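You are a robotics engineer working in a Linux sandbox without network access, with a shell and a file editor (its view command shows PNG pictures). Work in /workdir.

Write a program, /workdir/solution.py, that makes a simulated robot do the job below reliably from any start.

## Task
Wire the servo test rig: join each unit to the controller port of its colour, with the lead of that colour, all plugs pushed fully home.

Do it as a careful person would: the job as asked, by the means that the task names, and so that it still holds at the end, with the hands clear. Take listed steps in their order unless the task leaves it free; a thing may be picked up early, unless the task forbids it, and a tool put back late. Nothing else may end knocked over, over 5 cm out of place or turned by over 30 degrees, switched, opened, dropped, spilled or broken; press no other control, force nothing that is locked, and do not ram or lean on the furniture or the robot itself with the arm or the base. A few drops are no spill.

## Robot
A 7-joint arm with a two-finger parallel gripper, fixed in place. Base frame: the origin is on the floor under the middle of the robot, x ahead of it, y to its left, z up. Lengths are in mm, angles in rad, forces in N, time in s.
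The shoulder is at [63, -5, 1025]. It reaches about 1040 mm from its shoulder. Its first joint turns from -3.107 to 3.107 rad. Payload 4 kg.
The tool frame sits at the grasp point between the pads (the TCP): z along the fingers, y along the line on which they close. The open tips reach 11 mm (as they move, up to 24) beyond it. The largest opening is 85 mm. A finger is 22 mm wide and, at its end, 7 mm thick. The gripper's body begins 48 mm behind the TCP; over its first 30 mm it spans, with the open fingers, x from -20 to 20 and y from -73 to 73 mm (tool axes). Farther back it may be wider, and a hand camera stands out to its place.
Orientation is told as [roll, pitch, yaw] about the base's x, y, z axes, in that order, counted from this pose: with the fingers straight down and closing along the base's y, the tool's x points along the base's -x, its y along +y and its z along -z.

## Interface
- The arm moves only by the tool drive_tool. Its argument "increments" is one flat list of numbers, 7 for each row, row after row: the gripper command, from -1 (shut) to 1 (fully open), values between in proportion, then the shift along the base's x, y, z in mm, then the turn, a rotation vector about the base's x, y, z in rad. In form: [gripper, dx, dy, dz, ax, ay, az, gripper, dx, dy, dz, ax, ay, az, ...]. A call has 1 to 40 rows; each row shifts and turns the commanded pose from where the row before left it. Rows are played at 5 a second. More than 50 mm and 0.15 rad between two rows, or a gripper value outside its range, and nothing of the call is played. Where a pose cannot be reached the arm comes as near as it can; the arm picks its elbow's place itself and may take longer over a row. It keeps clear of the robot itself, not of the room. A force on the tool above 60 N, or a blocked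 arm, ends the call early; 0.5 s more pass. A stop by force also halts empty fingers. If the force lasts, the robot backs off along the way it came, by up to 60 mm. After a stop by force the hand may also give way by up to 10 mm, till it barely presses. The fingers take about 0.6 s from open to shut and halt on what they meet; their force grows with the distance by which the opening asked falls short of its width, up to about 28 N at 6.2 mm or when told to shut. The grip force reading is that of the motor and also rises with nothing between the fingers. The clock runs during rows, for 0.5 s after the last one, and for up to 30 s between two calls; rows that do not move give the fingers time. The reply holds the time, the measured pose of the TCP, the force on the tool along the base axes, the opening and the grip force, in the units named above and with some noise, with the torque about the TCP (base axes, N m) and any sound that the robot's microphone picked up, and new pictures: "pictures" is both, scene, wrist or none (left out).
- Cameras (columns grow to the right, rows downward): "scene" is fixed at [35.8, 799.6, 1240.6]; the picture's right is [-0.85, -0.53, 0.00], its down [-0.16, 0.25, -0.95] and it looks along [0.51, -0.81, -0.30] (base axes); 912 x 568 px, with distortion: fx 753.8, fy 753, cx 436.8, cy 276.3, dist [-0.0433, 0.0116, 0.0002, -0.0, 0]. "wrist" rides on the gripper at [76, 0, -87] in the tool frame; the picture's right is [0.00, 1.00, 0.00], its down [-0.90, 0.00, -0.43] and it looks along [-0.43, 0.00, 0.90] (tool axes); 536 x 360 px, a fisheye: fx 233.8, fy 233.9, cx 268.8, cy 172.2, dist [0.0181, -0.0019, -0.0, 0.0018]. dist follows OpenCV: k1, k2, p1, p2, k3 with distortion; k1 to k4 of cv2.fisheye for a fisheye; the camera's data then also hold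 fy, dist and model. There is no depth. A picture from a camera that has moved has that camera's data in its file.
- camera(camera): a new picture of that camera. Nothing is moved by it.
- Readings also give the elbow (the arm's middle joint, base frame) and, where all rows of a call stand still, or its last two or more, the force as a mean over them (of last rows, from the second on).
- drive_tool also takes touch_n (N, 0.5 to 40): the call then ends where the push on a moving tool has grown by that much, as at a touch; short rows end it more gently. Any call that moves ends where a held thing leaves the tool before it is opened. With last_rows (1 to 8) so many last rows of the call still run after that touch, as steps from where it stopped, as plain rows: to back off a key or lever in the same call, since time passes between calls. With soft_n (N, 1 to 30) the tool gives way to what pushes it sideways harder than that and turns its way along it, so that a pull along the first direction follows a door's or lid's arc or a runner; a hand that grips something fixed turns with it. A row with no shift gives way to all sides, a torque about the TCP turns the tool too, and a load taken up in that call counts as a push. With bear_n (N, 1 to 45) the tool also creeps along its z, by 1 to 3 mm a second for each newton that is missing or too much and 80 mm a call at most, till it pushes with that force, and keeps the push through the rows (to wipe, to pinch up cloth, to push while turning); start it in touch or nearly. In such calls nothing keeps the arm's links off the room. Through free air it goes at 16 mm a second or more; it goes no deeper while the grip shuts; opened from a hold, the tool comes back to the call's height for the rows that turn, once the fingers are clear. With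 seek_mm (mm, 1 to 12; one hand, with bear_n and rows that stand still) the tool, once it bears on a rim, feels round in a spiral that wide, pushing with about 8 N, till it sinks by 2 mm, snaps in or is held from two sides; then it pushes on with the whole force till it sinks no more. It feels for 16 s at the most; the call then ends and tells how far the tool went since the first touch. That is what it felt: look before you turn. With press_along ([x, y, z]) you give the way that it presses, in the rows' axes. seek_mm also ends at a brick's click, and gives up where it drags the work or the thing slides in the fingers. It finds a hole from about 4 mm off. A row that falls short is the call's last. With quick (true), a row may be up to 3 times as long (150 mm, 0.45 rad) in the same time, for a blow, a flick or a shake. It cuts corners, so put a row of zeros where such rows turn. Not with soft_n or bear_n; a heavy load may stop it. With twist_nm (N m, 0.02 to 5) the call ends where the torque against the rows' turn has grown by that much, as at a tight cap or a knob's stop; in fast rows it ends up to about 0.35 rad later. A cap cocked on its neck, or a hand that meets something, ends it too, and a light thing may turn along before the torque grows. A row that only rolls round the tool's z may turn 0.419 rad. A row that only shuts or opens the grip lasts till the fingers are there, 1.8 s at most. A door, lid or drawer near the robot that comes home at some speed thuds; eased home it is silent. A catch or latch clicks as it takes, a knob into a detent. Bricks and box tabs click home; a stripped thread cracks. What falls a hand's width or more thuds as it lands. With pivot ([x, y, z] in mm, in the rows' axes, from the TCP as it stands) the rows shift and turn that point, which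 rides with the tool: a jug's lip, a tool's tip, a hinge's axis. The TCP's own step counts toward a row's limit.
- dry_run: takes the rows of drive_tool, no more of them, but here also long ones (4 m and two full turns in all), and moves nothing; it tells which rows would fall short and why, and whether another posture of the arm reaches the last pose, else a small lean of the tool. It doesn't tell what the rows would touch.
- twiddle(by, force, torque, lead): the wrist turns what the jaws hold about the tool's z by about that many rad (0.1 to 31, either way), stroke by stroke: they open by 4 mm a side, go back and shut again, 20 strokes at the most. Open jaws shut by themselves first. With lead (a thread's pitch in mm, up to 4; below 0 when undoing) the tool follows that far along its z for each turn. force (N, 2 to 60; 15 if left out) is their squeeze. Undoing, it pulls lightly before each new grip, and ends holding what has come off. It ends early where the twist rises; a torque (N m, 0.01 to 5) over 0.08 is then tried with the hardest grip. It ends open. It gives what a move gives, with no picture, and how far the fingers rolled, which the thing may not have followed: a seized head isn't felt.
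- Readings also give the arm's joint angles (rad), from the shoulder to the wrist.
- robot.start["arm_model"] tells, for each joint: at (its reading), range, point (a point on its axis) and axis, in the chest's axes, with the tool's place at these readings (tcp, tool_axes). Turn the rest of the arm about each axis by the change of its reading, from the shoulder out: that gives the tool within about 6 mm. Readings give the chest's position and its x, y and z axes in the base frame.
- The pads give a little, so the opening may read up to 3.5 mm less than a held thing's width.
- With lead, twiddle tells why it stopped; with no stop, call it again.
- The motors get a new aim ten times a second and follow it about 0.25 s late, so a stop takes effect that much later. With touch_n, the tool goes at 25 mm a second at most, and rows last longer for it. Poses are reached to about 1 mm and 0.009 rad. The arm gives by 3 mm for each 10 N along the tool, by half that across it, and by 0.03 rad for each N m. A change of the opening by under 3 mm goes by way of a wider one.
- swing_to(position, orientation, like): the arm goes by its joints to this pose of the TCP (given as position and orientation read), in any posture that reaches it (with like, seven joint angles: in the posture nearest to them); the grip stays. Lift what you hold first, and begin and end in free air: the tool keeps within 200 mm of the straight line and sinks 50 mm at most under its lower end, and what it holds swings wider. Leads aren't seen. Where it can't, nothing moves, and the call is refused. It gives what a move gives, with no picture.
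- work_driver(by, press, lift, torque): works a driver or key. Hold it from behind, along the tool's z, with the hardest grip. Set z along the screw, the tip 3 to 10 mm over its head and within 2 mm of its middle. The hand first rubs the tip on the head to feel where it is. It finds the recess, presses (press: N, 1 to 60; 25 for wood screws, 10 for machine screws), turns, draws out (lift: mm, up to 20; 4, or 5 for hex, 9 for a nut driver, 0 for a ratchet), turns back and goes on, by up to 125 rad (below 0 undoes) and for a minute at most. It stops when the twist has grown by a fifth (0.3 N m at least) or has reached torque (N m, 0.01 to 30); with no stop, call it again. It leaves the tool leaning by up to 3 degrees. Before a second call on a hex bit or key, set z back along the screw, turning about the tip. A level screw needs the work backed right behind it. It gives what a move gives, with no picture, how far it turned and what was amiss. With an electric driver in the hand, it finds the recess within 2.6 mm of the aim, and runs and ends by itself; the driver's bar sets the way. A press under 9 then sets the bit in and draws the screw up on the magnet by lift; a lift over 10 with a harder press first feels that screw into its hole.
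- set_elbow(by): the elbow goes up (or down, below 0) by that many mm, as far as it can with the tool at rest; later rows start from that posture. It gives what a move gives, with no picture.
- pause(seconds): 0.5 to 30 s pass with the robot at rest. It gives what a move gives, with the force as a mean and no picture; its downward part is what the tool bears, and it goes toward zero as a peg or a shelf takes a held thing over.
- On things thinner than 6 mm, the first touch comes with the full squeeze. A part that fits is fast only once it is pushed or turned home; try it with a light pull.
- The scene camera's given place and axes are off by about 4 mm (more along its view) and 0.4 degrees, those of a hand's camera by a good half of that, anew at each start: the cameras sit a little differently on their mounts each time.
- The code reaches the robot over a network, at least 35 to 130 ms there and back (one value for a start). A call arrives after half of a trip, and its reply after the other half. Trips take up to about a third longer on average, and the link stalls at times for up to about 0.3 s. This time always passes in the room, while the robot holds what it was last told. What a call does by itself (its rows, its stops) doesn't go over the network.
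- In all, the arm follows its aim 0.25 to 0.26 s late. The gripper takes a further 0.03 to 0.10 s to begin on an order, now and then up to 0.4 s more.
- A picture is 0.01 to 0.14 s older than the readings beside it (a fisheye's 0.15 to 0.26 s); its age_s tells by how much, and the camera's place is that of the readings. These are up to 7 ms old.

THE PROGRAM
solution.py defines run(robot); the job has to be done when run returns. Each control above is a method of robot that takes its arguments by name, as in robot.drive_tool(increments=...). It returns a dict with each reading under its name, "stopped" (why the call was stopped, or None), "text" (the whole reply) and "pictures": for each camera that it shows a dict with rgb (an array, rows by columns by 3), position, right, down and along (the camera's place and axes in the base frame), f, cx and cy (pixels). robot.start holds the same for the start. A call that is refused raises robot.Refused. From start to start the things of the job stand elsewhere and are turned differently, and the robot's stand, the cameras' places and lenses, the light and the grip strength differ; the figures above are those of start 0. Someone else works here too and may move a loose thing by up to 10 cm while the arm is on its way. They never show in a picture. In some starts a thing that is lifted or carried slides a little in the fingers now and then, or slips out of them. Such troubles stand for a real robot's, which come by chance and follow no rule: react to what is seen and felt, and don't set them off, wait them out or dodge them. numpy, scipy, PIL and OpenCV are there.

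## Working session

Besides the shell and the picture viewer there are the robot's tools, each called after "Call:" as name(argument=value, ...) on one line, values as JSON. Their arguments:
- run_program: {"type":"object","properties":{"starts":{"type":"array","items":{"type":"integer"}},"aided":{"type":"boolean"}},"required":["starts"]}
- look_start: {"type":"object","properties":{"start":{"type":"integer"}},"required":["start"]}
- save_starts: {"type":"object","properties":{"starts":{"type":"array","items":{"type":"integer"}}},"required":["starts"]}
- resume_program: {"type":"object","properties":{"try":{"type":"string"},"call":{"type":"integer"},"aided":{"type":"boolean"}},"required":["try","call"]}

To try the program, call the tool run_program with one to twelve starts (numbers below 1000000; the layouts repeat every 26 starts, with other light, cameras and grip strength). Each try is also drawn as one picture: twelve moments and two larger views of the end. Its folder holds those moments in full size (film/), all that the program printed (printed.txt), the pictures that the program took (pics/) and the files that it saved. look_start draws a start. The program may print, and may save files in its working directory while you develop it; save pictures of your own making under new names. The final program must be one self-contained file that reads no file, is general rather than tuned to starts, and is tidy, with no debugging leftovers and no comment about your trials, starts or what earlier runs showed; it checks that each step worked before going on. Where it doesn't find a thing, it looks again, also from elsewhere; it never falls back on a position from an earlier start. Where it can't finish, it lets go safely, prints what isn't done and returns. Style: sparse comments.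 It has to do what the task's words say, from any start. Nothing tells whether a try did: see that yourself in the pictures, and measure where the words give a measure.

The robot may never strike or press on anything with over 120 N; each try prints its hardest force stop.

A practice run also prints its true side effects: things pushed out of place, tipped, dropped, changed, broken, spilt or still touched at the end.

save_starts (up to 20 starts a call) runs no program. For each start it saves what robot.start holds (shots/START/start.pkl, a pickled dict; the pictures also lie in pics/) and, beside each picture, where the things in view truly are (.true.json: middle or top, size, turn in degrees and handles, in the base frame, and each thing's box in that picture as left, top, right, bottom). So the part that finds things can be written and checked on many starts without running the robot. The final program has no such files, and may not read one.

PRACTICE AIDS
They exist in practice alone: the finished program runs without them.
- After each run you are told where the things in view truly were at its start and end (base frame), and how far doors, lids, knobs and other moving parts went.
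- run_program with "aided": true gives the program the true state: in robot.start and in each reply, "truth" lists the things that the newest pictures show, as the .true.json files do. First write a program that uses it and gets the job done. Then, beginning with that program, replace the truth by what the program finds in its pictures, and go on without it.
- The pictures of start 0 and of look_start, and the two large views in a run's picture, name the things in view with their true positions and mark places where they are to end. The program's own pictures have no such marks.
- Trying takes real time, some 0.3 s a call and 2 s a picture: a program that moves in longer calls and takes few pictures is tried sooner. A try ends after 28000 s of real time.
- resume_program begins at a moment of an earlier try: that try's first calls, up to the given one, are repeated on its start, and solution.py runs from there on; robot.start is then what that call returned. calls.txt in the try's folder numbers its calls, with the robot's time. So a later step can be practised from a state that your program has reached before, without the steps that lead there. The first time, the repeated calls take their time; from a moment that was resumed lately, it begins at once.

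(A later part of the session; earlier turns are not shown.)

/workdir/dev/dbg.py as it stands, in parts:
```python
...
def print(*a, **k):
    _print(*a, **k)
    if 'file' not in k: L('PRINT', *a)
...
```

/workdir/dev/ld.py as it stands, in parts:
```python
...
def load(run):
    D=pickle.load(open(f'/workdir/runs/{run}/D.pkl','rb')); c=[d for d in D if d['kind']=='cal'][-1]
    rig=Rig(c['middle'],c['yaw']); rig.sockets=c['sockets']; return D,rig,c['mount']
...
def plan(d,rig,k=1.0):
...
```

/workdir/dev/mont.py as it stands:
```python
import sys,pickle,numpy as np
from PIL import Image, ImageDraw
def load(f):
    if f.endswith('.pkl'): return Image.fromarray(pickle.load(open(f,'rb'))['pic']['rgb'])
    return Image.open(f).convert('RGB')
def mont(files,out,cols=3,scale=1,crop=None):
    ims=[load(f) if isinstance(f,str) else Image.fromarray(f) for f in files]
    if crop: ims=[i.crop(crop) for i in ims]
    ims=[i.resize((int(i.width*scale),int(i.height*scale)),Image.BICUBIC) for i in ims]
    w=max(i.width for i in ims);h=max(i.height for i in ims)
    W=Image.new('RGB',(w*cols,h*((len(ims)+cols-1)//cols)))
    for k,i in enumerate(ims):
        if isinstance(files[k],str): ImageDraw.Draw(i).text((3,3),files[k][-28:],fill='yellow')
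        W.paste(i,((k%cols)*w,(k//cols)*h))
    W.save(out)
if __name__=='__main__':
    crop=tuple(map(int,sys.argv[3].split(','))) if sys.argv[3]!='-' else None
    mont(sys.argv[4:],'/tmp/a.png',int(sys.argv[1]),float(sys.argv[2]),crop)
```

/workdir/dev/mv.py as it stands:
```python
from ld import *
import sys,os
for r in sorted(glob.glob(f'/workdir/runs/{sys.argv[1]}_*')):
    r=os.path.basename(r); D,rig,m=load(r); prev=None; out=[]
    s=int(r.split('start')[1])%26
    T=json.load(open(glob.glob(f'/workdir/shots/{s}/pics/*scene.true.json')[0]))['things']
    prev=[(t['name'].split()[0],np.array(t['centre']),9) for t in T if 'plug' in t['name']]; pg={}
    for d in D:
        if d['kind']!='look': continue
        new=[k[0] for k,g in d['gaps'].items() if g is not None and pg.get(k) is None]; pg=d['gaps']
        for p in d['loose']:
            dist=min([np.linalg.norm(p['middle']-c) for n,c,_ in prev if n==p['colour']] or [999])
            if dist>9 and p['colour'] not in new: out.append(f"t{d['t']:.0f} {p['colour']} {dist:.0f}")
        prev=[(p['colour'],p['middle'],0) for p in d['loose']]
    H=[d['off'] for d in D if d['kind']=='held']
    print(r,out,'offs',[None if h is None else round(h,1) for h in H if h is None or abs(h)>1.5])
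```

Call:
run_program(starts=[6,10,14,15,16,17,18,19,20,22,24,25], aided=true)

```text
start 6: the program ran to its end; ended at 537 s after 255 calls; force stops 0; side effects: none; picture: runs/010_start6/film.png
truly, at the start (base frame, mm): green lead middle [514.0, 229.0, 855.0]; green plug middle [544.0, 375.0, 856.0], turned -9.0 degrees; green plug middle [483.0, 84.0, 856.0], turned -8.0 degrees; yellow lead middle [519.0, 301.0, 853.0]; yellow plug middle [518.0, 450.0, 856.0], turned -1.0 degrees; yellow plug middle [521.0, 152.0, 856.0], turned -1.0 degrees; blue lead middle [462.0, -176.0, 853.0]; blue plug middle [460.0, -29.0, 856.0], turned 1.0 degrees; blue plug middle [463.0, -322.0, 856.0], turned 1.0 degrees; red lead middle [518.0, -138.0, 853.0]; red plug middle [516.0, 9.0, 856.0], turned 1.0 degrees; red plug middle [522.0, -285.0, 856.0], turned 1.0 degrees
truly, at the end (base frame, mm): green lead middle [484.0, 193.0, 874.0]; green plug middle [552.0, 280.0, 880.0], turned 90.0 degrees; green plug middle [552.0, 103.0, 880.0], turned -89.0 degrees; yellow lead middle [475.0, 118.0, 869.0]; yellow plug middle [552.0, 188.0, 880.0], turned -90.0 degrees; yellow plug middle [552.0, 61.0, 880.0], turned 90.0 degrees; blue lead middle [474.0, -40.0, 869.0]; blue plug middle [550.0, 19.0, 880.0], turned -90.0 degrees; blue plug middle [549.0, -108.0, 880.0], turned 90.0 degrees; red lead middle [484.0, -109.0, 870.0]; red plug middle [550.0, -23.0, 880.0], turned -90.0 degrees; red plug middle [550.0, -200.0, 880.0], turned 90.0 degrees
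truly, parts that move: wire cutters handle turns from 0 (shut) to 22 (open) degrees: -0 at the start, -0 to -0 on the way, -0 at the end
moving the yellow plug into the open
moving the yellow plug into the open
moving the yellow plug into the open
All four leads are plugged in.

start 10: the program ran to its end; ended at 476 s after 249 calls; force stops 0; side effects: none; picture: runs/010_start10/film.png
truly, at the start (base frame, mm): green lead middle [664.0, 115.0, 853.0]; green plug middle [653.0, 264.0, 856.0], turned 4.0 degrees; green plug middle [673.0, -33.0, 856.0], turned 4.0 degrees; yellow lead middle [611.0, 155.0, 853.0]; yellow plug middle [596.0, 303.0, 856.0], turned 6.0 degrees; yellow plug middle [627.0, 7.0, 856.0], turned 6.0 degrees; blue lead middle [605.0, -303.0, 853.0]; blue plug middle [606.0, -156.0, 856.0], turned 0.0 degrees; blue plug middle [605.0, -449.0, 856.0], turned 0.0 degrees; red lead middle [640.0, -238.0, 853.0]; red plug middle [640.0, -92.0, 856.0], turned 0.0 degrees; red plug middle [640.0, -385.0, 856.0], turned 0.0 degrees
truly, at the end (base frame, mm): green lead middle [634.0, 88.0, 869.0]; green plug middle [702.0, 180.0, 880.0], turned -90.0 degrees; green plug middle [702.0, 3.0, 880.0], turned 90.0 degrees; yellow lead middle [625.0, 19.0, 869.0]; yellow plug middle [702.0, 88.0, 880.0], turned -90.0 degrees; yellow plug middle [702.0, -39.0, 880.0], turned 90.0 degrees; blue lead middle [624.0, -140.0, 869.0]; blue plug middle [699.0, -81.0, 880.0], turned -90.0 degrees; blue plug middle [699.0, -208.0, 880.0], turned 90.0 degrees; red lead middle [634.0, -209.0, 870.0]; red plug middle [700.0, -123.0, 880.0], turned -90.0 degrees; red plug middle [700.0, -300.0, 880.0], turned 90.0 degrees;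 wire cutters middle [903.0, 152.0, 855.0], turned -21.0 degrees; wire cutters handle middle [902.0, 184.0, 856.0], turned to -0.0 degrees (shut 0.0, open 22.0); camera tripod middle [1055.0, 161.0, 1115.0], turned -39.0 degrees
truly, parts that move: wire cutters handle turns from 0 (shut) to 22 (open) degrees: -0 at the start, -0 to -0 on the way, -0 at the end
moving the green plug into the open
All four leads are plugged in.

start 14: the program ran to its end; ended at 537 s after 270 calls; force stops 0; side effects: none; picture: runs/010_start14/film.png
truly, at the start (base frame, mm): green lead middle [510.0, 215.0, 853.0]; green plug middle [489.0, 362.0, 856.0], turned 8.0 degrees; green plug middle [529.0, 67.0, 856.0], turned 8.0 degrees; yellow lead middle [475.0, 279.0, 853.0]; yellow plug middle [472.0, 428.0, 856.0], turned 1.0 degrees; yellow plug middle [478.0, 130.0, 856.0], turned 1.0 degrees; blue lead middle [487.0, -229.0, 853.0]; blue plug middle [447.0, -88.0, 856.0], turned 19.0 degrees; blue plug middle [516.0, -372.0, 856.0], turned 10.0 degrees; red lead middle [478.0, -113.0, 853.0]; red plug middle [464.0, 33.0, 856.0], turned 6.0 degrees; red plug middle [490.0, -259.0, 856.0], turned 5.0 degrees
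truly, at the end (base frame, mm): green lead middle [484.0, 189.0, 869.0]; green plug middle [552.0, 280.0, 880.0], turned -91.0 degrees; green plug middle [552.0, 103.0, 880.0], turned 90.0 degrees; yellow lead middle [475.0, 119.0, 869.0]; yellow plug middle [552.0, 188.0, 880.0], turned -90.0 degrees; yellow plug middle [552.0, 61.0, 880.0], turned 90.0 degrees; blue lead middle [481.0, -60.0, 868.0]; blue plug middle [550.0, 19.0, 880.0], turned -90.0 degrees; blue plug middle [549.0, -108.0, 879.0], turned 90.0 degrees; red lead middle [484.0, -106.0, 872.0]; red plug middle [550.0, -23.0, 880.0], turned -91.0 degrees; red plug middle [550.0, -200.0, 880.0], turned 90.0 degrees
truly, parts that move: wire cutters handle turns from 0 (shut) to 22 (open) degrees: -0 at the start, -0 to -0 on the way, -0 at the end
moving the green plug into the open
All four leads are plugged in.

start 15: the program ran to its end; ended at 487 s after 249 calls; force stops 0; side effects: none; picture: runs/010_start15/film.png
truly, at the start (base frame, mm): green lead middle [534.0, 225.0, 853.0]; green plug middle [529.0, 374.0, 856.0], turned 2.0 degrees; green plug middle [539.0, 76.0, 856.0], turned 2.0 degrees; yellow lead middle [453.0, 305.0, 853.0]; yellow plug middle [477.0, 452.0, 856.0], turned -9.0 degrees; yellow plug middle [430.0, 158.0, 856.0], turned -9.0 degrees; blue lead middle [488.0, -174.0, 853.0]; blue plug middle [468.0, -29.0, 856.0], turned 8.0 degrees; blue plug middle [508.0, -319.0, 856.0], turned 8.0 degrees; red lead middle [499.0, 21.0, 853.0]; red plug middle [472.0, 165.0, 856.0], turned 11.0 degrees; red plug middle [528.0, -123.0, 856.0], turned 11.0 degrees
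truly, at the end (base frame, mm): green lead middle [484.0, 238.0, 870.0]; green plug middle [552.0, 330.0, 880.0], turned -90.0 degrees; green plug middle [552.0, 153.0, 880.0], turned 90.0 degrees; yellow lead middle [474.0, 169.0, 870.0]; yellow plug middle [552.0, 238.0, 880.0], turned -90.0 degrees; yellow plug middle [552.0, 111.0, 880.0], turned 90.0 degrees; blue lead middle [475.0, 8.0, 866.0]; blue plug middle [549.0, 69.0, 880.0], turned -90.0 degrees; blue plug middle [549.0, -58.0, 880.0], turned 90.0 degrees; red lead middle [484.0, -58.0, 871.0]; red plug middle [550.0, 27.0, 880.0], turned -90.0 degrees; red plug middle [550.0, -150.0, 880.0], turned 90.0 degrees
truly, parts that move: wire cutters handle turns from 0 (shut) to 22 (open) degrees: -0 at the start, -0 to -0 on the way, -0 at the end
moving the red plug into the open
All four leads are plugged in.

start 16: the program ran to its end; ended at 451 s after 232 calls; force stops 0; side effects: none; picture: runs/010_start16/film.png
truly, at the start (base frame, mm): green lead middle [643.0, 198.0, 853.0]; green plug middle [653.0, 347.0, 856.0], turned -4.0 degrees; green plug middle [631.0, 50.0, 856.0], turned -4.0 degrees; yellow lead middle [585.0, 202.0, 853.0]; yellow plug middle [577.0, 351.0, 856.0], turned 3.0 degrees; yellow plug middle [593.0, 54.0, 856.0], turned 3.0 degrees; blue lead middle [592.0, -190.0, 853.0]; blue plug middle [588.0, -44.0, 856.0], turned 2.0 degrees; blue plug middle [598.0, -337.0, 856.0], turned 2.0 degrees; red lead middle [641.0, -216.0, 853.0]; red plug middle [631.0, -70.0, 856.0], turned 4.0 degrees; red plug middle [652.0, -362.0, 856.0], turned 4.0 degrees
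truly, at the end (base frame, mm): green lead middle [634.0, 138.0, 871.0]; green plug middle [702.0, 230.0, 880.0], turned -90.0 degrees; green plug middle [702.0, 53.0, 880.0], turned 90.0 degrees; yellow lead middle [624.0, 69.0, 870.0]; yellow plug middle [702.0, 138.0, 880.0], turned -90.0 degrees; yellow plug middle [702.0, 11.0, 880.0], turned 90.0 degrees; blue lead middle [624.0, -90.0, 870.0]; blue plug middle [699.0, -31.0, 880.0], turned -90.0 degrees; blue plug middle [699.0, -158.0, 880.0], turned 90.0 degrees; red lead middle [634.0, -159.0, 871.0]; red plug middle [700.0, -73.0, 880.0], turned -90.0 degrees; red plug middle [700.0, -250.0, 880.0], turned 90.0 degrees; wire cutters middle [903.0, 202.0, 855.0], turned -21.0 degrees; wire cutters handle middle [902.0, 234.0, 856.0], turned to -0.0 degrees (shut 0.0, open 22.0); camera tripod middle [1055.0, 211.0, 1115.0], turned -39.0 degrees
truly, parts that move: wire cutters handle turns from 0 (shut) to 22 (open) degrees: -0 at the start, -0 to -0 on the way, -0 at the end
All four leads are plugged in.

start 17: the program ran to its end; ended at 434 s after 223 calls; force stops 0; side effects: none; picture: runs/010_start17/film.png
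truly, at the start (base frame, mm): green lead middle [651.0, 124.0, 853.0]; green plug middle [634.0, 271.0, 856.0], turned 7.0 degrees; green plug middle [668.0, -25.0, 856.0], turned 7.0 degrees; yellow lead middle [597.0, 81.0, 853.0]; yellow plug middle [584.0, 230.0, 856.0], turned 5.0 degrees; yellow plug middle [611.0, -67.0, 856.0], turned 5.0 degrees; blue lead middle [611.0, -309.0, 853.0]; blue plug middle [611.0, -163.0, 856.0], turned 0.0 degrees; blue plug middle [611.0, -456.0, 856.0], turned 0.0 degrees; red lead middle [665.0, -288.0, 853.0]; red plug middle [655.0, -142.0, 856.0], turned 4.0 degrees; red plug middle [675.0, -435.0, 856.0], turned 4.0 degrees
truly, at the end (base frame, mm): green lead middle [634.0, 88.0, 870.0]; green plug middle [702.0, 180.0, 880.0], turned -90.0 degrees; green plug middle [702.0, 3.0, 880.0], turned 90.0 degrees; yellow lead middle [625.0, 19.0, 870.0]; yellow plug middle [702.0, 88.0, 880.0], turned -90.0 degrees; yellow plug middle [702.0, -39.0, 880.0], turned 90.0 degrees; blue lead middle [624.0, -140.0, 869.0]; blue plug middle [699.0, -81.0, 880.0], turned -90.0 degrees; blue plug middle [699.0, -208.0, 880.0], turned 90.0 degrees; red lead middle [635.0, -209.0, 869.0]; red plug middle [700.0, -123.0, 880.0], turned -90.0 degrees; red plug middle [700.0, -300.0, 880.0], turned 90.0 degrees; wire cutters middle [903.0, 152.0, 855.0], turned -21.0 degrees; wire cutters handle middle [902.0, 184.0, 856.0], turned to -0.0 degrees (shut 0.0, open 22.0); camera tripod middle [1055.0, 161.0, 1115.0], turned -39.0 degrees
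truly, parts that move: wire cutters handle turns from 0 (shut) to 22 (open) degrees: -0 at the start, -0 to -0 on the way, -0 at the end
All four leads are plugged in.

start 18: the program ran to its end; ended at 445 s after 225 calls; force stops 0; side effects: none; picture: runs/010_start18/film.png
truly, at the start (base frame, mm): green lead middle [585.0, 268.0, 853.0]; green plug middle [592.0, 417.0, 856.0], turned -3.0 degrees; green plug middle [576.0, 119.0, 856.0], turned -3.0 degrees; yellow lead middle [530.0, 287.0, 853.0]; yellow plug middle [533.0, 436.0, 856.0], turned -1.0 degrees; yellow plug middle [527.0, 138.0, 856.0], turned -1.0 degrees; blue lead middle [487.0, -127.0, 853.0]; blue plug middle [478.0, 19.0, 856.0], turned 4.0 degrees; blue plug middle [497.0, -274.0, 856.0], turned 4.0 degrees; red lead middle [578.0, -163.0, 853.0]; red plug middle [583.0, -17.0, 856.0], turned -2.0 degrees; red plug middle [574.0, -310.0, 856.0], turned -2.0 degrees
truly, at the end (base frame, mm): green lead middle [535.0, 189.0, 869.0]; green plug middle [602.0, 280.0, 880.0], turned -90.0 degrees; green plug middle [602.0, 103.0, 880.0], turned 90.0 degrees; yellow lead middle [525.0, 120.0, 869.0]; yellow plug middle [602.0, 188.0, 880.0], turned -90.0 degrees; yellow plug middle [602.0, 61.0, 880.0], turned 90.0 degrees; blue lead middle [524.0, -40.0, 870.0]; blue plug middle [599.0, 19.0, 880.0], turned -90.0 degrees; blue plug middle [599.0, -108.0, 880.0], turned 90.0 degrees; red lead middle [534.0, -109.0, 870.0]; red plug middle [600.0, -23.0, 880.0], turned -90.0 degrees; red plug middle [600.0, -200.0, 880.0], turned 90.0 degrees
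truly, parts that move: wire cutters handle turns from 0 (shut) to 22 (open) degrees: -0 at the start, -0 to -0 on the way, -0 at the end
All four leads are plugged in.

start 19: the program ran to its end; ended at 441 s after 225 calls; force stops 0; side effects: none; picture: runs/010_start19/film.png
truly, at the start (base frame, mm): green lead middle [554.0, 226.0, 854.0]; green plug middle [538.0, 375.0, 856.0], turned -3.0 degrees; green plug middle [576.0, 79.0, 856.0], turned 6.0 degrees; yellow lead middle [561.0, 261.0, 853.0]; yellow plug middle [619.0, 398.0, 856.0], turned -22.0 degrees; yellow plug middle [508.0, 123.0, 856.0], turned -18.0 degrees; blue lead middle [492.0, -218.0, 853.0]; blue plug middle [502.0, -72.0, 856.0], turned -4.0 degrees; blue plug middle [482.0, -364.0, 856.0], turned -4.0 degrees; red lead middle [592.0, -254.0, 853.0]; red plug middle [566.0, -109.0, 856.0], turned 10.0 degrees; red plug middle [619.0, -398.0, 856.0], turned 10.0 degrees
truly, at the end (base frame, mm): green lead middle [533.0, 144.0, 877.0]; green plug middle [602.0, 230.0, 880.0], turned 90.0 degrees; green plug middle [602.0, 53.0, 880.0], turned -90.0 degrees; yellow lead middle [525.0, 71.0, 867.0]; yellow plug middle [602.0, 138.0, 880.0], turned -90.0 degrees; yellow plug middle [602.0, 11.0, 880.0], turned 90.0 degrees; blue lead middle [525.0, -90.0, 869.0]; blue plug middle [599.0, -31.0, 880.0], turned -90.0 degrees; blue plug middle [599.0, -158.0, 880.0], turned 90.0 degrees; red lead middle [536.0, -159.0, 865.0]; red plug middle [600.0, -73.0, 880.0], turned -90.0 degrees; red plug middle [600.0, -250.0, 880.0], turned 90.0 degrees
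truly, parts that move: wire cutters handle turns from 0 (shut) to 22 (open) degrees: -0 at the start, -0 to -0 on the way, -0 at the end
All four leads are plugged in.

start 20: the program ran to its end; ended at 455 s after 227 calls; force stops 0; side effects: none; picture: runs/010_start20/film.png
truly, at the start (base frame, mm): green lead middle [613.0, 296.0, 853.0]; green plug middle [622.0, 445.0, 856.0], turned -4.0 degrees; green plug middle [602.0, 148.0, 856.0], turned -4.0 degrees; yellow lead middle [564.0, 336.0, 853.0]; yellow plug middle [583.0, 484.0, 856.0], turned -7.0 degrees; yellow plug middle [546.0, 188.0, 856.0], turned -7.0 degrees; blue lead middle [536.0, -95.0, 853.0]; blue plug middle [526.0, 51.0, 856.0], turned 4.0 degrees; blue plug middle [546.0, -241.0, 856.0], turned 4.0 degrees; red lead middle [636.0, -16.0, 853.0]; red plug middle [637.0, 131.0, 856.0], turned 0.0 degrees; red plug middle [636.0, -163.0, 856.0], turned 0.0 degrees
truly, at the end (base frame, mm): green lead middle [584.0, 239.0, 870.0]; green plug middle [652.0, 330.0, 880.0], turned -90.0 degrees; green plug middle [652.0, 153.0, 880.0], turned 90.0 degrees; yellow lead middle [575.0, 169.0, 869.0]; yellow plug middle [652.0, 238.0, 880.0], turned -90.0 degrees; yellow plug middle [652.0, 111.0, 880.0], turned 90.0 degrees; blue lead middle [574.0, 10.0, 871.0]; blue plug middle [650.0, 69.0, 880.0], turned -90.0 degrees; blue plug middle [649.0, -58.0, 880.0], turned 90.0 degrees; red lead middle [584.0, -58.0, 871.0]; red plug middle [650.0, 27.0, 880.0], turned -90.0 degrees; red plug middle [650.0, -150.0, 880.0], turned 90.0 degrees
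truly, parts that move: wire cutters handle turns from 0 (shut) to 22 (open) degrees: -0 at the start, -0 to -0 on the way, -0 at the end
All four leads are plugged in.

start 22: the program ran to its end; ended at 579 s after 298 calls; force stops 0; side effects: none; picture: runs/010_start22/film.png
truly, at the start (base frame, mm): green lead middle [571.0, 175.0, 853.0]; green plug middle [567.0, 324.0, 856.0], turned 0.0 degrees; green plug middle [572.0, 26.0, 856.0], turned -1.0 degrees; yellow lead middle [568.0, 165.0, 854.0]; yellow plug middle [624.0, 303.0, 856.0], turned -22.0 degrees; yellow plug middle [513.0, 27.0, 856.0], turned -22.0 degrees; blue lead middle [495.0, -274.0, 853.0]; blue plug middle [501.0, -127.0, 856.0], turned -3.0 degrees; blue plug middle [488.0, -420.0, 856.0], turned -3.0 degrees; red lead middle [522.0, -197.0, 853.0]; red plug middle [511.0, -50.0, 856.0], turned 8.0 degrees; red plug middle [529.0, -344.0, 856.0], turned 4.0 degrees
truly, at the end (base frame, mm): green lead middle [534.0, 89.0, 868.0]; green plug middle [602.0, 180.0, 880.0], turned -90.0 degrees; green plug middle [602.0, 3.0, 880.0], turned 90.0 degrees; yellow lead middle [525.0, 19.0, 868.0]; yellow plug middle [602.0, 88.0, 880.0], turned -90.0 degrees; yellow plug middle [602.0, -39.0, 880.0], turned 90.0 degrees; blue lead middle [524.0, -140.0, 870.0]; blue plug middle [599.0, -81.0, 880.0], turned -90.0 degrees; blue plug middle [599.0, -208.0, 880.0], turned 90.0 degrees; red lead middle [534.0, -208.0, 871.0]; red plug middle [600.0, -123.0, 880.0], turned -90.0 degrees; red plug middle [600.0, -300.0, 880.0], turned 90.0 degrees; wire cutters middle [803.0, 152.0, 855.0], turned -21.0 degrees; wire cutters handle middle [802.0, 184.0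, 856.0], turned to -0.0 degrees (shut 0.0, open 22.0); camera tripod middle [955.0, 161.0, 1115.0], turned -39.0 degrees
truly, parts that move: wire cutters handle turns from 0 (shut) to 22 (open) degrees: -0 at the start, -0 to -0 on the way, -0 at the end
moving the yellow plug into the open
moving the yellow plug into the open
moving the yellow plug into the open
All four leads are plugged in.

start 24: the program ran to its end; ended at 448 s after 223 calls; force stops 0; side effects: none; picture: runs/010_start24/film.png
truly, at the start (base frame, mm): green lead middle [590.0, 256.0, 853.0]; green plug middle [622.0, 402.0, 856.0], turned -18.0 degrees; green plug middle [563.0, 109.0, 856.0], turned -11.0 degrees; yellow lead middle [499.0, 286.0, 853.0]; yellow plug middle [513.0, 434.0, 856.0], turned -5.0 degrees; yellow plug middle [486.0, 138.0, 856.0], turned -5.0 degrees; blue lead middle [484.0, -126.0, 853.0]; blue plug middle [494.0, 21.0, 856.0], turned -4.0 degrees; blue plug middle [475.0, -272.0, 856.0], turned -4.0 degrees; red lead middle [568.0, -186.0, 853.0]; red plug middle [517.0, -48.0, 856.0], turned 21.0 degrees; red plug middle [620.0, -323.0, 856.0], turned 21.0 degrees
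truly, at the end (base frame, mm): green lead middle [534.0, 189.0, 869.0]; green plug middle [602.0, 280.0, 880.0], turned -90.0 degrees; green plug middle [602.0, 103.0, 880.0], turned 90.0 degrees; yellow lead middle [525.0, 119.0, 869.0]; yellow plug middle [602.0, 188.0, 880.0], turned -90.0 degrees; yellow plug middle [602.0, 61.0, 880.0], turned 90.0 degrees; blue lead middle [524.0, -40.0, 870.0]; blue plug middle [599.0, 19.0, 880.0], turned -90.0 degrees; blue plug middle [599.0, -108.0, 880.0], turned 90.0 degrees; red lead middle [534.0, -109.0, 869.0]; red plug middle [600.0, -23.0, 880.0], turned -90.0 degrees; red plug middle [600.0, -200.0, 880.0], turned 90.0 degrees; wire cutters middle [803.0, 252.0, 855.0], turned -21.0 degrees; wire cutters handle middle [802.0, 284.0, 856.0], turned to -0.0 degrees (shut 0.0, open 22.0); camera tripod middle [955.0, 261.0, 1115.0], turned -39.0 degrees
truly, parts that move: wire cutters handle turns from 0 (shut) to 22 (open) degrees: -0 at the start, -0 to -0 on the way, -0 at the end
All four leads are plugged in.

start 25: the program ran to its end; ended at 449 s after 221 calls; force stops 0; side effects: none; picture: runs/010_start25/film.png
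truly, at the start (base frame, mm): green lead middle [598.0, 164.0, 853.0]; green plug middle [616.0, 312.0, 856.0], turned -7.0 degrees; green plug middle [579.0, 16.0, 856.0], turned -7.0 degrees; yellow lead middle [540.0, 64.0, 853.0]; yellow plug middle [543.0, 213.0, 856.0], turned -1.0 degrees; yellow plug middle [538.0, -85.0, 856.0], turned -1.0 degrees; blue lead middle [578.0, -322.0, 853.0]; blue plug middle [541.0, -180.0, 856.0], turned 15.0 degrees; blue plug middle [615.0, -464.0, 856.0], turned 15.0 degrees; red lead middle [646.0, -295.0, 853.0]; red plug middle [636.0, -149.0, 856.0], turned 4.0 degrees; red plug middle [658.0, -441.0, 856.0], turned 4.0 degrees
truly, at the end (base frame, mm): green lead middle [584.0, 89.0, 868.0]; green plug middle [652.0, 180.0, 880.0], turned -91.0 degrees; green plug middle [652.0, 3.0, 880.0], turned 90.0 degrees; yellow lead middle [575.0, 19.0, 869.0]; yellow plug middle [652.0, 88.0, 880.0], turned -90.0 degrees; yellow plug middle [652.0, -39.0, 880.0], turned 90.0 degrees; blue lead middle [574.0, -141.0, 869.0]; blue plug middle [649.0, -81.0, 880.0], turned -90.0 degrees; blue plug middle [649.0, -208.0, 880.0], turned 90.0 degrees; red lead middle [586.0, -209.0, 866.0]; red plug middle [650.0, -123.0, 880.0], turned -90.0 degrees; red plug middle [650.0, -300.0, 880.0], turned 90.0 degrees; wire cutters middle [853.0, 152.0, 855.0], turned -21.0 degrees; wire cutters handle middle [852.0, 184.0, 856.0], turned to -0.0 degrees (shut 0.0, open 22.0); camera tripod middle [1005.0, 161.0, 1115.0], turned -39.0 degrees
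truly, parts that move: wire cutters handle turns from 0 (shut) to 22 (open) degrees: -0 at the start, -0 to -0 on the way, -0 at the end
All four leads are plugged in.
```

```bash
cd /workdir; python3 -c "
import os; os.chdir('dev'); os.system('python3 mv.py 010')"; for s in 6 22; do echo == $s; grep -E "LOOK|loose|TOW|PRINT|STOP|closed|grasp" runs/010_start$s/log.txt | cut -c1-190 | sed 's/ q \[.*//' ; done
```

```text
010_start10 ['t184 green 51', 't184 green 41'] offs []
010_start14 ['t112 red 12', 't306 green 21', 't306 green 52', 't378 red 35'] offs [1.8]
010_start15 ['t289 red 26', 't289 red 35'] offs []
010_start16 [] offs []
010_start17 [] offs [1.9]
010_start18 [] offs []
010_start19 ['t293 green 15', 't293 green 17', 't387 green 30'] offs []
010_start20 [] offs []
010_start22 ['t329 yellow 50', 't378 yellow 18', 't409 yellow 17', 't440 yellow 22', 't476 yellow 48'] offs []
010_start24 [] offs []
010_start25 [] offs []
010_start6 ['t247 green 13', 't247 green 12', 't279 green 33', 't279 green 33', 't279 yellow 31', 't402 yellow 20', 't435 yellow 60'] offs []
== 6
[42]   STOP stopped in row 8: the force on the tool changed by as much as was asked; the commanded pose now lies on the row's line, as far along as the tool got None [418.7 218.  875.7] [-0.
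[56] LOOK gaps {}
[56]    loose g(334,19,80) g(48,80,-100) y(409,46,90) y(115,42,-90) b(-364,99,-90) b(-70,102,90) r(-326,41,-90) r(-34,47,90)
[56]   grasp b[-70.  102.    6.5] y90 r0 m0.00 open 28.0 lean 0.0 room 20.5 back 0 roll 0.00 at [-2.   0.  19.5]
[64]   grasp b[-68.7 102.4   6.5] y90 r0 m0.10 open 28.0 lean 0.0 room 21.1 back 0 roll 0.00 at [-2.   0.  19.5]
[70]   closed 16.6 [0.5 0.6 0.5]
[103] LOOK gaps {'bp': 0.0}
[103]    loose g(334,19,80) g(47,81,-100) y(410,46,90) y(115,42,-90) b(-249,118,-90) r(-326,41,-90) r(-32,48,90)
[103]   grasp b[-249.   118.     6.5] y-90 r0 m0.00 open 28.0 lean 0.0 room 38.0 back 0 roll 0.00 at [-2.   0.  19.5]
[110]   grasp b[-249.1  116.8    6.5] y-86 r-0 m0.12 open 28.0 lean 0.0 room 38.9 back 0 roll 0.00 at [-2.  -0.  19.5]
[117]   closed 17.2 [ 1.  -0.3 -0.6]
[148] LOOK gaps {'bp': 0.1, 'bu': 0.5}
[148]    loose g(334,19,80) g(47,81,-100) y(410,46,90) y(115,42,-90) r(-326,41,-90) r(-31,48,90)
[148]   grasp r[-31.   48.    6.5] y90 r0 m0.00 open 24.0 lean 0.28 room 0.2 back 23 roll 0.00 at [-7.1 -0.  23.6]
[156]   grasp r[-31.5  47.5   6.5] y91 r-0 m0.08 open 24.0 lean 0.28 room 0.4 back 23 roll 0.00 at [-7.1 -0.  23.6]
[162]   closed 12.9 [ 0.3 -0.3 -0.1]
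[200] LOOK gaps {'bp': 0.1, 'rp': -0.6, 'bu': 0.1}
[200]    loose g(334,19,80) g(48,80,-100) y(410,46,90) y(115,42,-90) r(-294,52,-70)
[200]   grasp y[115.   42.    6.5] y-90 r0 m0.00 open 20.0 lean 0.0 room 3.2 back 0 roll 0.08 at [-2.  -0.  19.9]
[208]   grasp y[115.6  42.4   6.5] y-91 r-0 m0.07 open 20.0 lean 0.0 room 3.2 back 0 roll 0.08 at [-2.  -0.  19.9]
[214]   closed 13.0 [ 0.  -0.1 -0. ]
[247] LOOK gaps {'yp': 0.1, 'bp': -0.1, 'rp': -0.9, 'bu': 0.2}
[247]    loose g(334,32,70) g(49,92,-90) y(262,69,80) r(-293,53,-70)
[247]   grasp y[262.   69.    6.5] y80 r0 m0.00 None
[247]   TOW y[262.   69.    6.5] y80 r0 m0.00 (array([113.6,  85.3,  25.1]), 'room', np.float64(4.3), 'shift side,out', array([-29.6,  18.6]))
[247] PRINT moving the yellow plug into the open
[260]   closed 2.7 [ 0.5  0.1 -0.4]
[279] LOOK gaps {'yp': 0.1, 'bp': -0.2, 'rp': -0.8, 'bu': 0.2}
[279]    loose g(303,43,70) g(18,102,-80) y(232,77,80) r(-294,53,-70)
[279]   grasp r[-294.    53.     6.5] y-70 r0 m0.00 open 24.0 lean 0.0 room 8.7 back 0 roll 0.00 at [-2.   0.  19.5]
[286]   grasp r[-292.4   52.7    6.5] y-66 r-0 m0.07 open 24.0 lean 0.0 room 9.6 back 0 roll -0.00 at [-2.  -0.  19.5]
[293]   closed 13.0 [0.7 0.6 0.2]
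[323] LOOK gaps {'yp': 0.1, 'bp': 0.0, 'rp': -0.6, 'bu': 0.2, 'ru': -0.9}
[323]    loose g(303,43,70) g(18,102,-80) y(232,77,80)
[323]   grasp g[ 18.  102.    6.5] y-80 r0 m0.00 open 20.0 lean 0.0 room -1.5 back 0 roll 0.00 at [ 0.5 -0.  22.1]
[331]   grasp g[ 18.8 102.7   6.5] y-82 r-0 m0.05 open 20.0 lean 0.0 room -1.5 back 0 roll -0.00 at [ 0.5 -0.  22.1]
[338]   closed 12.8 [-0.7  0.7  0.6]
[370] LOOK gaps {'gp': -1.3, 'yp': -0.2, 'bp': -0.2, 'rp': -1.4, 'bu': 0.1, 'ru': -0.7}
[370]    loose g(299,46,70) y(237,77,70)
[370]   grasp y[237.   77.    6.5] y70 r0 m0.00 None
[370]   TOW y[237.   77.    6.5] y70 r0 m0.00 (array([ 71.4, 110. ,  25.1]), 'room', np.float64(6.8), 'shift side,out', array([-18.7,   7. ]))
[370] PRINT moving the yellow plug into the open
[383]   closed 2.4 [ 0.2  0.9 -0.7]
[402] LOOK gaps {'gp': -1.1, 'yp': 0.3, 'bp': -0.3, 'rp': -0.9, 'bu': 0.2, 'ru': -0.7}
[402]    loose g(300,46,70) y(220,87,70)
[402]   TOW y[220.   87.    6.5] y70 r0 m0.00 (array([ 94.6, 117.3,  25.1]), 'room', np.float64(5.7), 'shift side,out', array([-62.3,  18.4]))
[402] PRINT moving the yellow plug into the open
[415]   closed 2.3 [-0.6  0.5  0.2]
[435] LOOK gaps {'gp': -0.8, 'yp': -0.1, 'bp': 0.2, 'rp': -0.7, 'bu': 0.3, 'ru': -0.6}
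[435]    loose g(300,46,70) y(166,114,60)
[435]   grasp y[166.  114.    6.5] y60 r0 m0.00 open 24.0 lean 0.28 room 4.8 back 0 roll 0.00 at [-7.1  0.  23.6]
[444]   grasp y[166.3 113.1   6.5] y57 r-0 m0.07 open 24.0 lean 0.28 room 3.9 back 5 roll 0.00 at [-7.1 -0.  23.6]
[450]   closed 12.6 [-0.2  0.3 -0.2]
[482] LOOK gaps {'gp': -1.0, 'yp': 0.1, 'bp': 0.1, 'rp': -0.9, 'yu': 0.0, 'bu': 0.2, 'ru': -1.0}
[482]    loose g(301,46,70)
[482]   grasp g[301.   46.    6.5] y70 r0 m0.00 open 20.0 lean 0.15 room 5.3 back 0 roll 0.00 at [-1.9  0.  20.5]
[490]   grasp g[299.6  46.    6.5] y69 r-0 m0.07 open 24.0 lean 0.15 room 4.2 back 0 roll -0.00 at [-1.9 -0.  20.5]
[498]   closed 12.7 [0.6 0.3 0.3]
[533] LOOK gaps {'gp': -1.5, 'yp': -0.4, 'bp': -0.5, 'rp': -1.1, 'gu': -0.9, 'yu': -0.1, 'bu': 0.1, 'ru': -0.8}
[533]    loose 
[533] PRINT All four leads are plugged in.
== 22
[44]   STOP stopped in row 9: the force on the tool changed by as much as was asked; the commanded pose now lies on the row's line, as far along as the tool got None [469.3 119.  875.8] [ 0.
[58] LOOK gaps {}
[58]    loose g(384,46,90) g(89,41,-90) y(90,99,-110) y(362,-10,70) b(-67,112,90) b(-362,124,-90) r(-284,84,-90) r(8,101,100)
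[58]   grasp r[  8.  101.    6.5] y100 r0 m0.00 open 24.0 lean 0.0 room 35.6 back 0 roll 0.00 at [-2.  -0.  19.5]
[65]   grasp r[  9.2 102.1   6.5] y98 r-0 m0.08 open 24.0 lean 0.0 room 36.7 back 0 roll 0.00 at [-2.  -0.  19.5]
[72]   closed 12.8 [0.2 0.6 0.5]
[105] LOOK gaps {'rp': -0.6}
[105]    loose g(384,46,90) g(88,41,-90) y(90,99,-110) y(363,-10,70) b(-67,113,90) b(-361,124,-90) r(-289,84,-70)
[105]   grasp b[-67.  113.    6.5] y90 r0 m0.00 open 28.0 lean 0.0 room 0.3 back 0 roll 0.00 at [ 0.5 -0.  19.5]
[113]   grasp b[-67.2 112.6   6.5] y87 r-0 m0.10 open 28.0 lean 0.0 room -1.0 back 0 roll 0.00 at [ 0.5  0.  19.5]
[123]   closed 17.1 [ 0.5 -0.3 -1.5]
[176] LOOK gaps {'bp': -0.1, 'rp': -1.0}
[176]    loose g(384,46,90) g(88,42,-90) y(91,99,-110) y(362,-10,70) b(-245,133,-90) r(-290,84,-70)
[176]   grasp y[91.  99.   6.5] y-110 r0 m0.00 open 24.0 lean 0.0 room 17.7 back 0 roll 0.00 at [-2.  -0.  19.5]
[183]   grasp y[89.9 99.1  6.5] y-112 r-0 m0.08 open 24.0 lean 0.0 room 16.2 back 0 roll -0.00 at [-2.   0.  19.5]
[192]   closed 12.9 [ 0.4 -0.4 -0.6]
[228] LOOK gaps {'yp': 0.2, 'bp': -0.2, 'rp': -1.1}
[228]    loose g(384,45,90) g(88,40,-90) y(244,35,60) b(-244,133,-90) r(-289,84,-70)
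[228]   grasp b[-244.   133.     6.5] y-90 r0 m0.00 open 28.0 lean 0.0 room 5.0 back 0 roll 0.00 at [-2.  -0.  19.5]
[236]   grasp b[-245.5  132.8    6.5] y-90 r-0 m0.11 open 28.0 lean 0.0 room 4.8 back 0 roll -0.00 at [-2.   0.  19.5]
[243]   closed 17.1 [-0.1 -0.6  1.4]
[276] LOOK gaps {'yp': 0.2, 'bp': -0.3, 'rp': -0.9, 'bu': -0.1}
[276]    loose g(384,45,90) g(89,40,-90) y(244,35,60) r(-289,84,-70)
[276]   grasp g[89.  40.   6.5] y-90 r0 m0.00 open 24.0 lean 0.0 room 4.6 back 0 roll 0.08 at [ 0.5 -0.  20.1]
[283]   grasp g[88.2 40.1  6.5] y-91 r-0 m0.08 open 24.0 lean 0.0 room 4.3 back 0 roll 0.08 at [-2.  -0.  20.1]
[292]   closed 12.9 [ 0.5 -0.2  0.5]
[329] LOOK gaps {'gp': -0.4, 'yp': -0.0, 'bp': -0.1, 'rp': -0.8, 'bu': -0.1}
[329]    loose g(296,61,70) y(206,68,40) r(-288,85,-70)
[329]   grasp g[296.   61.    6.5] y70 r0 m0.00 open 24.0 lean 0.0 room 14.0 back 0 roll 0.00 at [-2.  -0.  19.5]
[336]   grasp g[295.7  61.2   6.5] y71 r-0 m0.07 open 24.0 lean 0.0 room 13.6 back 0 roll 0.00 at [-2.  -0.  19.5]
[344]   closed 12.6 [-0.6 -0.8  0. ]
[378] LOOK gaps {'gp': -0.5, 'yp': 0.3, 'bp': -0.2, 'rp': -1.1, 'gu': -0.8, 'bu': -0.2}
[378]    loose y(223,62,50) r(-290,84,-70)
[378]   grasp y[223.   62.    6.5] y50 r0 m0.00 None
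[378]   TOW y[223.   62.    6.5] y50 r0 m0.00 (array([ 66.2, 116.3,  25.1]), 'room', np.float64(7.6), 'shift side,out', array([-19.4,   4.9]))
[378] PRINT moving the yellow plug into the open
[390]   closed 2.6 [-0.5  0.1 -0.6]
[409] LOOK gaps {'gp': -0.5, 'yp': 0.2, 'bp': -0.2, 'rp': -1.0, 'gu': -0.8, 'bu': -0.2}
[409]    loose y(209,72,60) r(-290,84,-70)
[409]   grasp y[209.   72.    6.5] y60 r0 m0.00 None
[409]   TOW y[209.   72.    6.5] y60 r0 m0.00 (array([ 79.4, 122.4,  25.1]), 'room', np.float64(7.9), 'shift side,out', array([-14.7,  13.6]))
[409] PRINT moving the yellow plug into the open
[422]   closed 2.8 [ 2.2 -0.  -0.5]
[440] LOOK gaps {'gp': -0.4, 'yp': 0.3, 'bp': 0.0, 'rp': -1.1, 'gu': -0.6, 'bu': 0.1}
[440]    loose y(189,80,60) r(-288,85,-70)
[440]   TOW y[189.   80.    6.5] y60 r0 m0.00 (array([ 79.1, 126.1,  25.1]), 'room', np.float64(10.0), 'shift side,out', array([-45.3,  21.1]))
[440] PRINT moving the yellow plug into the open
[456]   closed 2.5 [-0.6  0.   1.5]
[476] LOOK gaps {'gp': -0.3, 'yp': 0.1, 'bp': -0.1, 'rp': -1.1, 'gu': -0.8, 'bu': -0.3}
[476]    loose y(142,88,50) r(-290,84,-70)
[476]   grasp y[142.   88.    6.5] y50 r0 m0.00 open 24.0 lean 0.0 room -1.1 back 0 roll 0.16 at [-2.  -0.3 21.5]
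[482]   grasp y[141.8  88.4   6.5] y47 r-0 m0.09 open 24.0 lean 0.0 room -1.4 back 0 roll 0.16 at [-2.  -0.3 21.5]
[490]   closed 12.8 [-0.1 -0.1 -0. ]
[522] LOOK gaps {'gp': -0.2, 'yp': 0.3, 'bp': 0.4, 'rp': -0.4, 'gu': -0.9, 'yu': 0.4, 'bu': 0.5}
[522]    loose r(-290,85,-70)
[522]   grasp r[-290.    85.     6.5] y-70 r0 m0.00 open 24.0 lean 0.0 room 25.4 back 0 roll 0.00 at [-2.  -0.  19.5]
[529]   grasp r[-289.3   84.5    6.5] y-72 r-0 m0.08 open 24.0 lean 0.0 room 24.8 back 0 roll 0.00 at [-2.  -0.  19.5]
[540]   closed 12.9 [-0.3 -1.1  0. ]
[574] LOOK gaps {'gp': -0.5, 'yp': 0.1, 'bp': -0.1, 'rp': -1.2, 'gu': -1.0, 'yu': -0.1, 'bu': -0.2, 'ru': -0.9}
[574]    loose 
[574] PRINT All four leads are plugged in.
```

```bash
cd /workdir/dev; cat > pv.py <<'E'
from ld import *
import sys
run=sys.argv[1]; D,rig,m=load(run)
L=[d for d in D if d['kind']=='look']
if len(sys.argv)>2: L=L[slice(*map(int,sys.argv[2].split(':')))]
mont([plan(d,rig,0.8) for d in L],'/tmp/a.png',2)
E
python3 pv.py 010_start22
```

```text
(no output)
```

View /tmp/a.png

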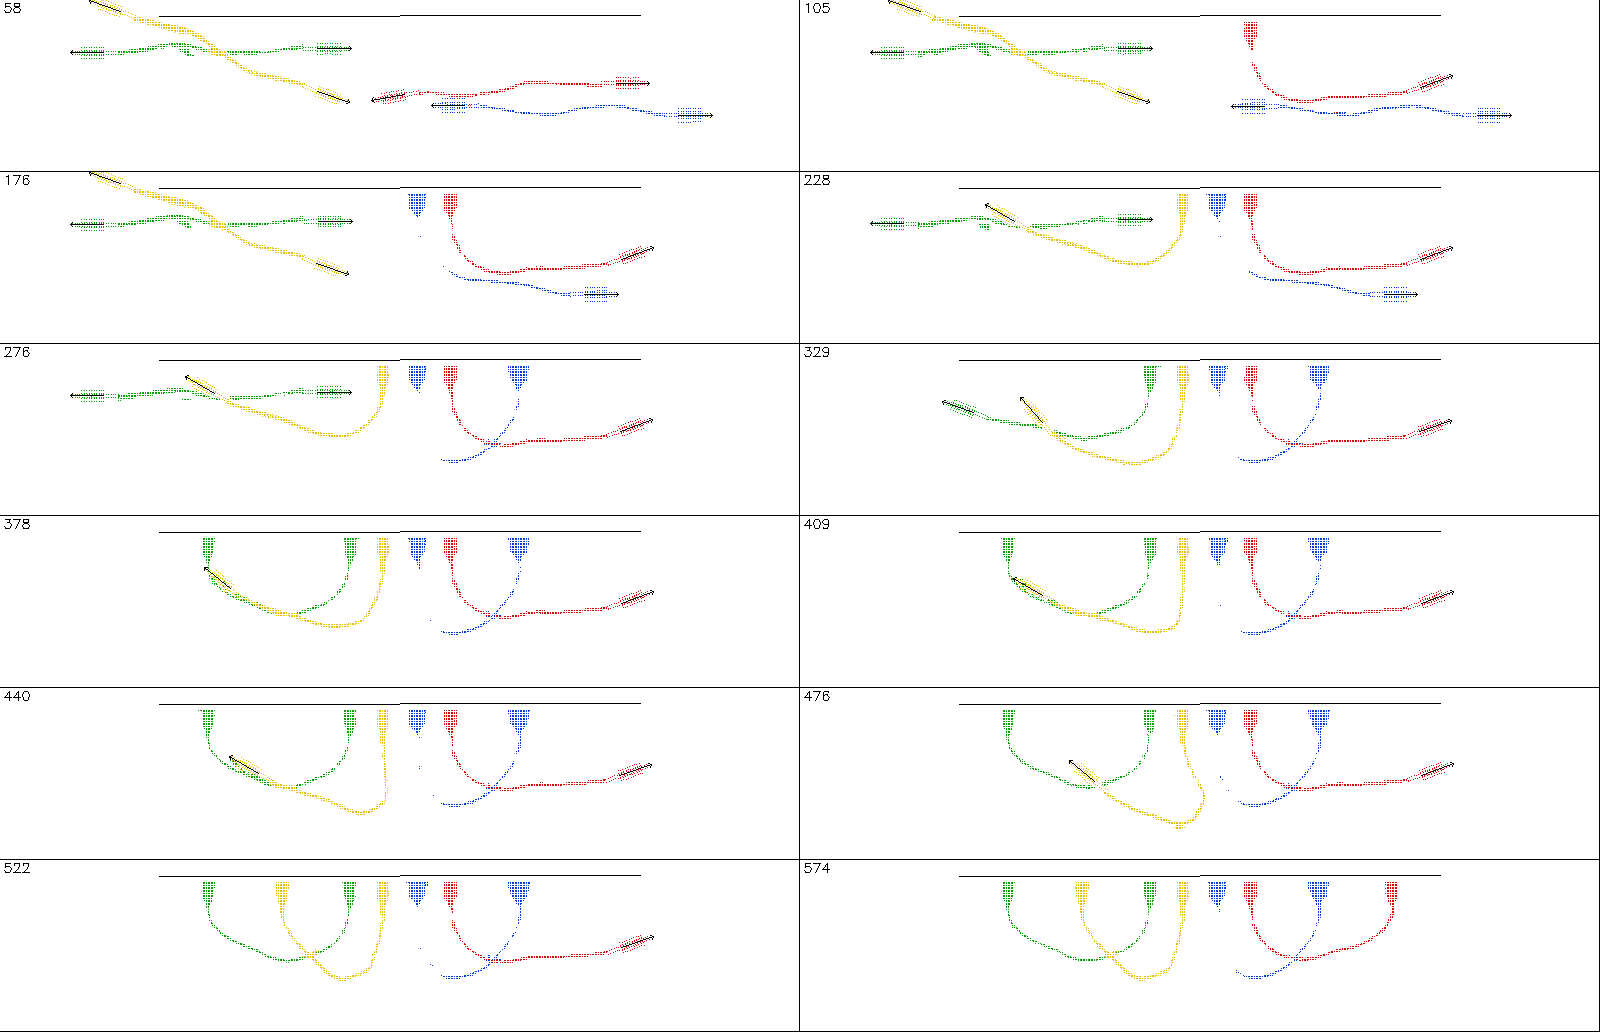

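```bash
cd /workdir; awk -F'[][]' '$2>=113 && $2<=176' runs/010_start22/log.txt | cut -c1-260; echo; for r in runs/010_*; do echo $r $(grep -c "push" $r/log.txt) $(grep -c STOP $r/log.txt); done; grep -h "held" runs/010_*/log.txt | awk '{for(i=1;i<=NF;i++) if($i=="misfit") print $(i+1)}' | sort -n | tail -8 | xargs
```

```text
[113] inspect b[-67.  113.    6.5] y90 r0 m0.00 -> [('b[-68.1 112.8   7.9] y88 r1 m0.13', 'err [-0.1  1.1  1.8] yaw 1 tilt 90'), ('b[-67.2 112.6   6.5] y87 r-0 m0.10', 'err [0.8 0.8 0.5] yaw 0 tilt 90')]
[113]   grasp b[-67.2 112.6   6.5] y87 r-0 m0.10 open 28.0 lean 0.0 room -1.0 back 0 roll 0.00 at [ 0.5  0.  19.5]
[123]   closed 17.1 [ 0.5 -0.3 -1.5]
[123]   held [ 0.2  0.  18. ] off -0.8 misfit 0.15 err [ 1.8  0.4 -0.5] yaw 0 tilt 90 w 17.1 F [ 0.1 -0.1  0.1] z 874.5
[128]   held [ 1.  0. 18.] off 1.0 misfit 0.22 err [ 0.2 -0.4 -0.2] yaw 0 tilt 90 w 16.6 F [-0.3  0.1 -0.3] z 898.8
[136]   push ('blue', 'port') 8.6:-0,-0,-2 8.1:-8,-1,1 8.0:-12,-0,2 yz [ 2.  -0.6]
[146]   push ('blue', 'port') 8.5:0,0,0 8.3:-10,0,2 yz [0.2 3.1]
[155]   push ('blue', 'port') 9.0:-0,-0,0 6.0:-5,1,5 yz [ 0.  -1.1]
[159]   push ('blue', 'port') 3.9:-10,0,5 -0.5:-9,1,4 -0.7:-17,1,3 yz [-0.1 -0.8]
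[176] LOOK gaps {'bp': -0.1, 'rp': -1.0} q [0.92, 0.72, 0.91, 1.26, 2.59, -1.31, -0.05]
[176]    loose g(384,46,90) g(88,42,-90) y(91,99,-110) y(362,-10,70) b(-245,133,-90) r(-290,84,-70)
[176]   grasp y[91.  99.   6.5] y-110 r0 m0.00 open 24.0 lean 0.0 room 17.7 back 0 roll 0.00 at [-2.  -0.  19.5]

runs/010_start10 16 1
runs/010_start14 18 1
runs/010_start15 16 1
runs/010_start16 16 1
runs/010_start17 16 1
runs/010_start18 17 1
runs/010_start19 16 1
runs/010_start20 16 1
runs/010_start22 18 1
runs/010_start24 16 1
runs/010_start25 16 1
runs/010_start6 16 1
0.19 0.19 0.19 0.19 0.2 0.2 0.21 0.22
```

```bash
cd /workdir; python3 - <<'E'
import re,glob,numpy as np
rows=[]
for f in sorted(glob.glob('runs/0[01][089]_*/log.txt')):
    L=[l for l in open(f) if ' push ' in l]
    out=[]
    for l in L:
        m=re.search(r"\('(\w+)', '(\w+)'\) (.*) yz \[(.*)\]",l)
        tr=m.group(3).split(); yz=np.array(m.group(4).split(),float)
        gap=float(tr[-1].split(':')[0]) if tr else None
        pin=14 if m.group(1) in('green','yellow') else 10
        if tr and gap>pin-3: out.append((m.group(1),m.group(2),tr,yz))
        if tr and gap<2.5: rows.append((m.group(1),*yz,*map(float,tr[-1].split(':')[1].split(',')),gap))
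    if out: print(f[5:16],*out,sep='\n   ')
for c in ('green','yellow','blue','red'):
    A=np.array([r[1:] for r in rows if r[0]==c]); print(c,len(A),A.mean(0).round(1),A.std(0).round(1),np.abs(A).max(0))
E
```

```text
009_start10
   ('blue', 'port', ['10.0:0,-0,0', '9.1:-9,1,1'], array([0. , 0.7]))
010_start14
   ('blue', 'unit', ['9.0:-0,-0,-0', '7.7:-6,1,1', '7.7:-6,-1,-1', '7.6:-11,1,-0'], array([ 0.3, -0.2]))
   ('blue', 'unit', ['8.9:-1,-0,0', '8.0:-6,0,1', '7.9:-9,0,1'], array([0.7, 0.8]))
010_start18
   ('green', 'unit', ['13.3:-1,-0,1', '12.8:-8,-3,3'], array([ 0.5, -0.2]))
010_start22
   ('blue', 'port', ['8.6:-0,-0,-2', '8.1:-8,-1,1', '8.0:-12,-0,2'], array([ 2. , -0.6]))
   ('blue', 'port', ['8.5:0,0,0', '8.3:-10,0,2'], array([0.2, 3.1]))
green 52 [ -0.1   0.1 -17.8  -1.6   2.3   0.1] [0.4 0.4 1.3 1.4 0.9 0.4] [ 1.   1.4 22.   4.   4.   1.2]
yellow 54 [ -0.1   0.2 -17.6  -1.    2.5   0.4] [0.4 0.3 1.2 1.  0.9 0.5] [ 1.6  1.  20.   4.   4.   2. ]
blue 55 [ -0.1   0.1 -17.9   0.8   2.9  -0.2] [0.4 0.5 1.2 1.3 0.8 0.5] [ 1.5  2.9 20.   3.   5.   1.6]
red 54 [ -0.1   0.2 -17.4   1.4   2.6  -0.1] [0.4 0.3 1.1 1.3 0.9 0.6] [ 1.7  0.8 20.   4.   4.   1.9]
```

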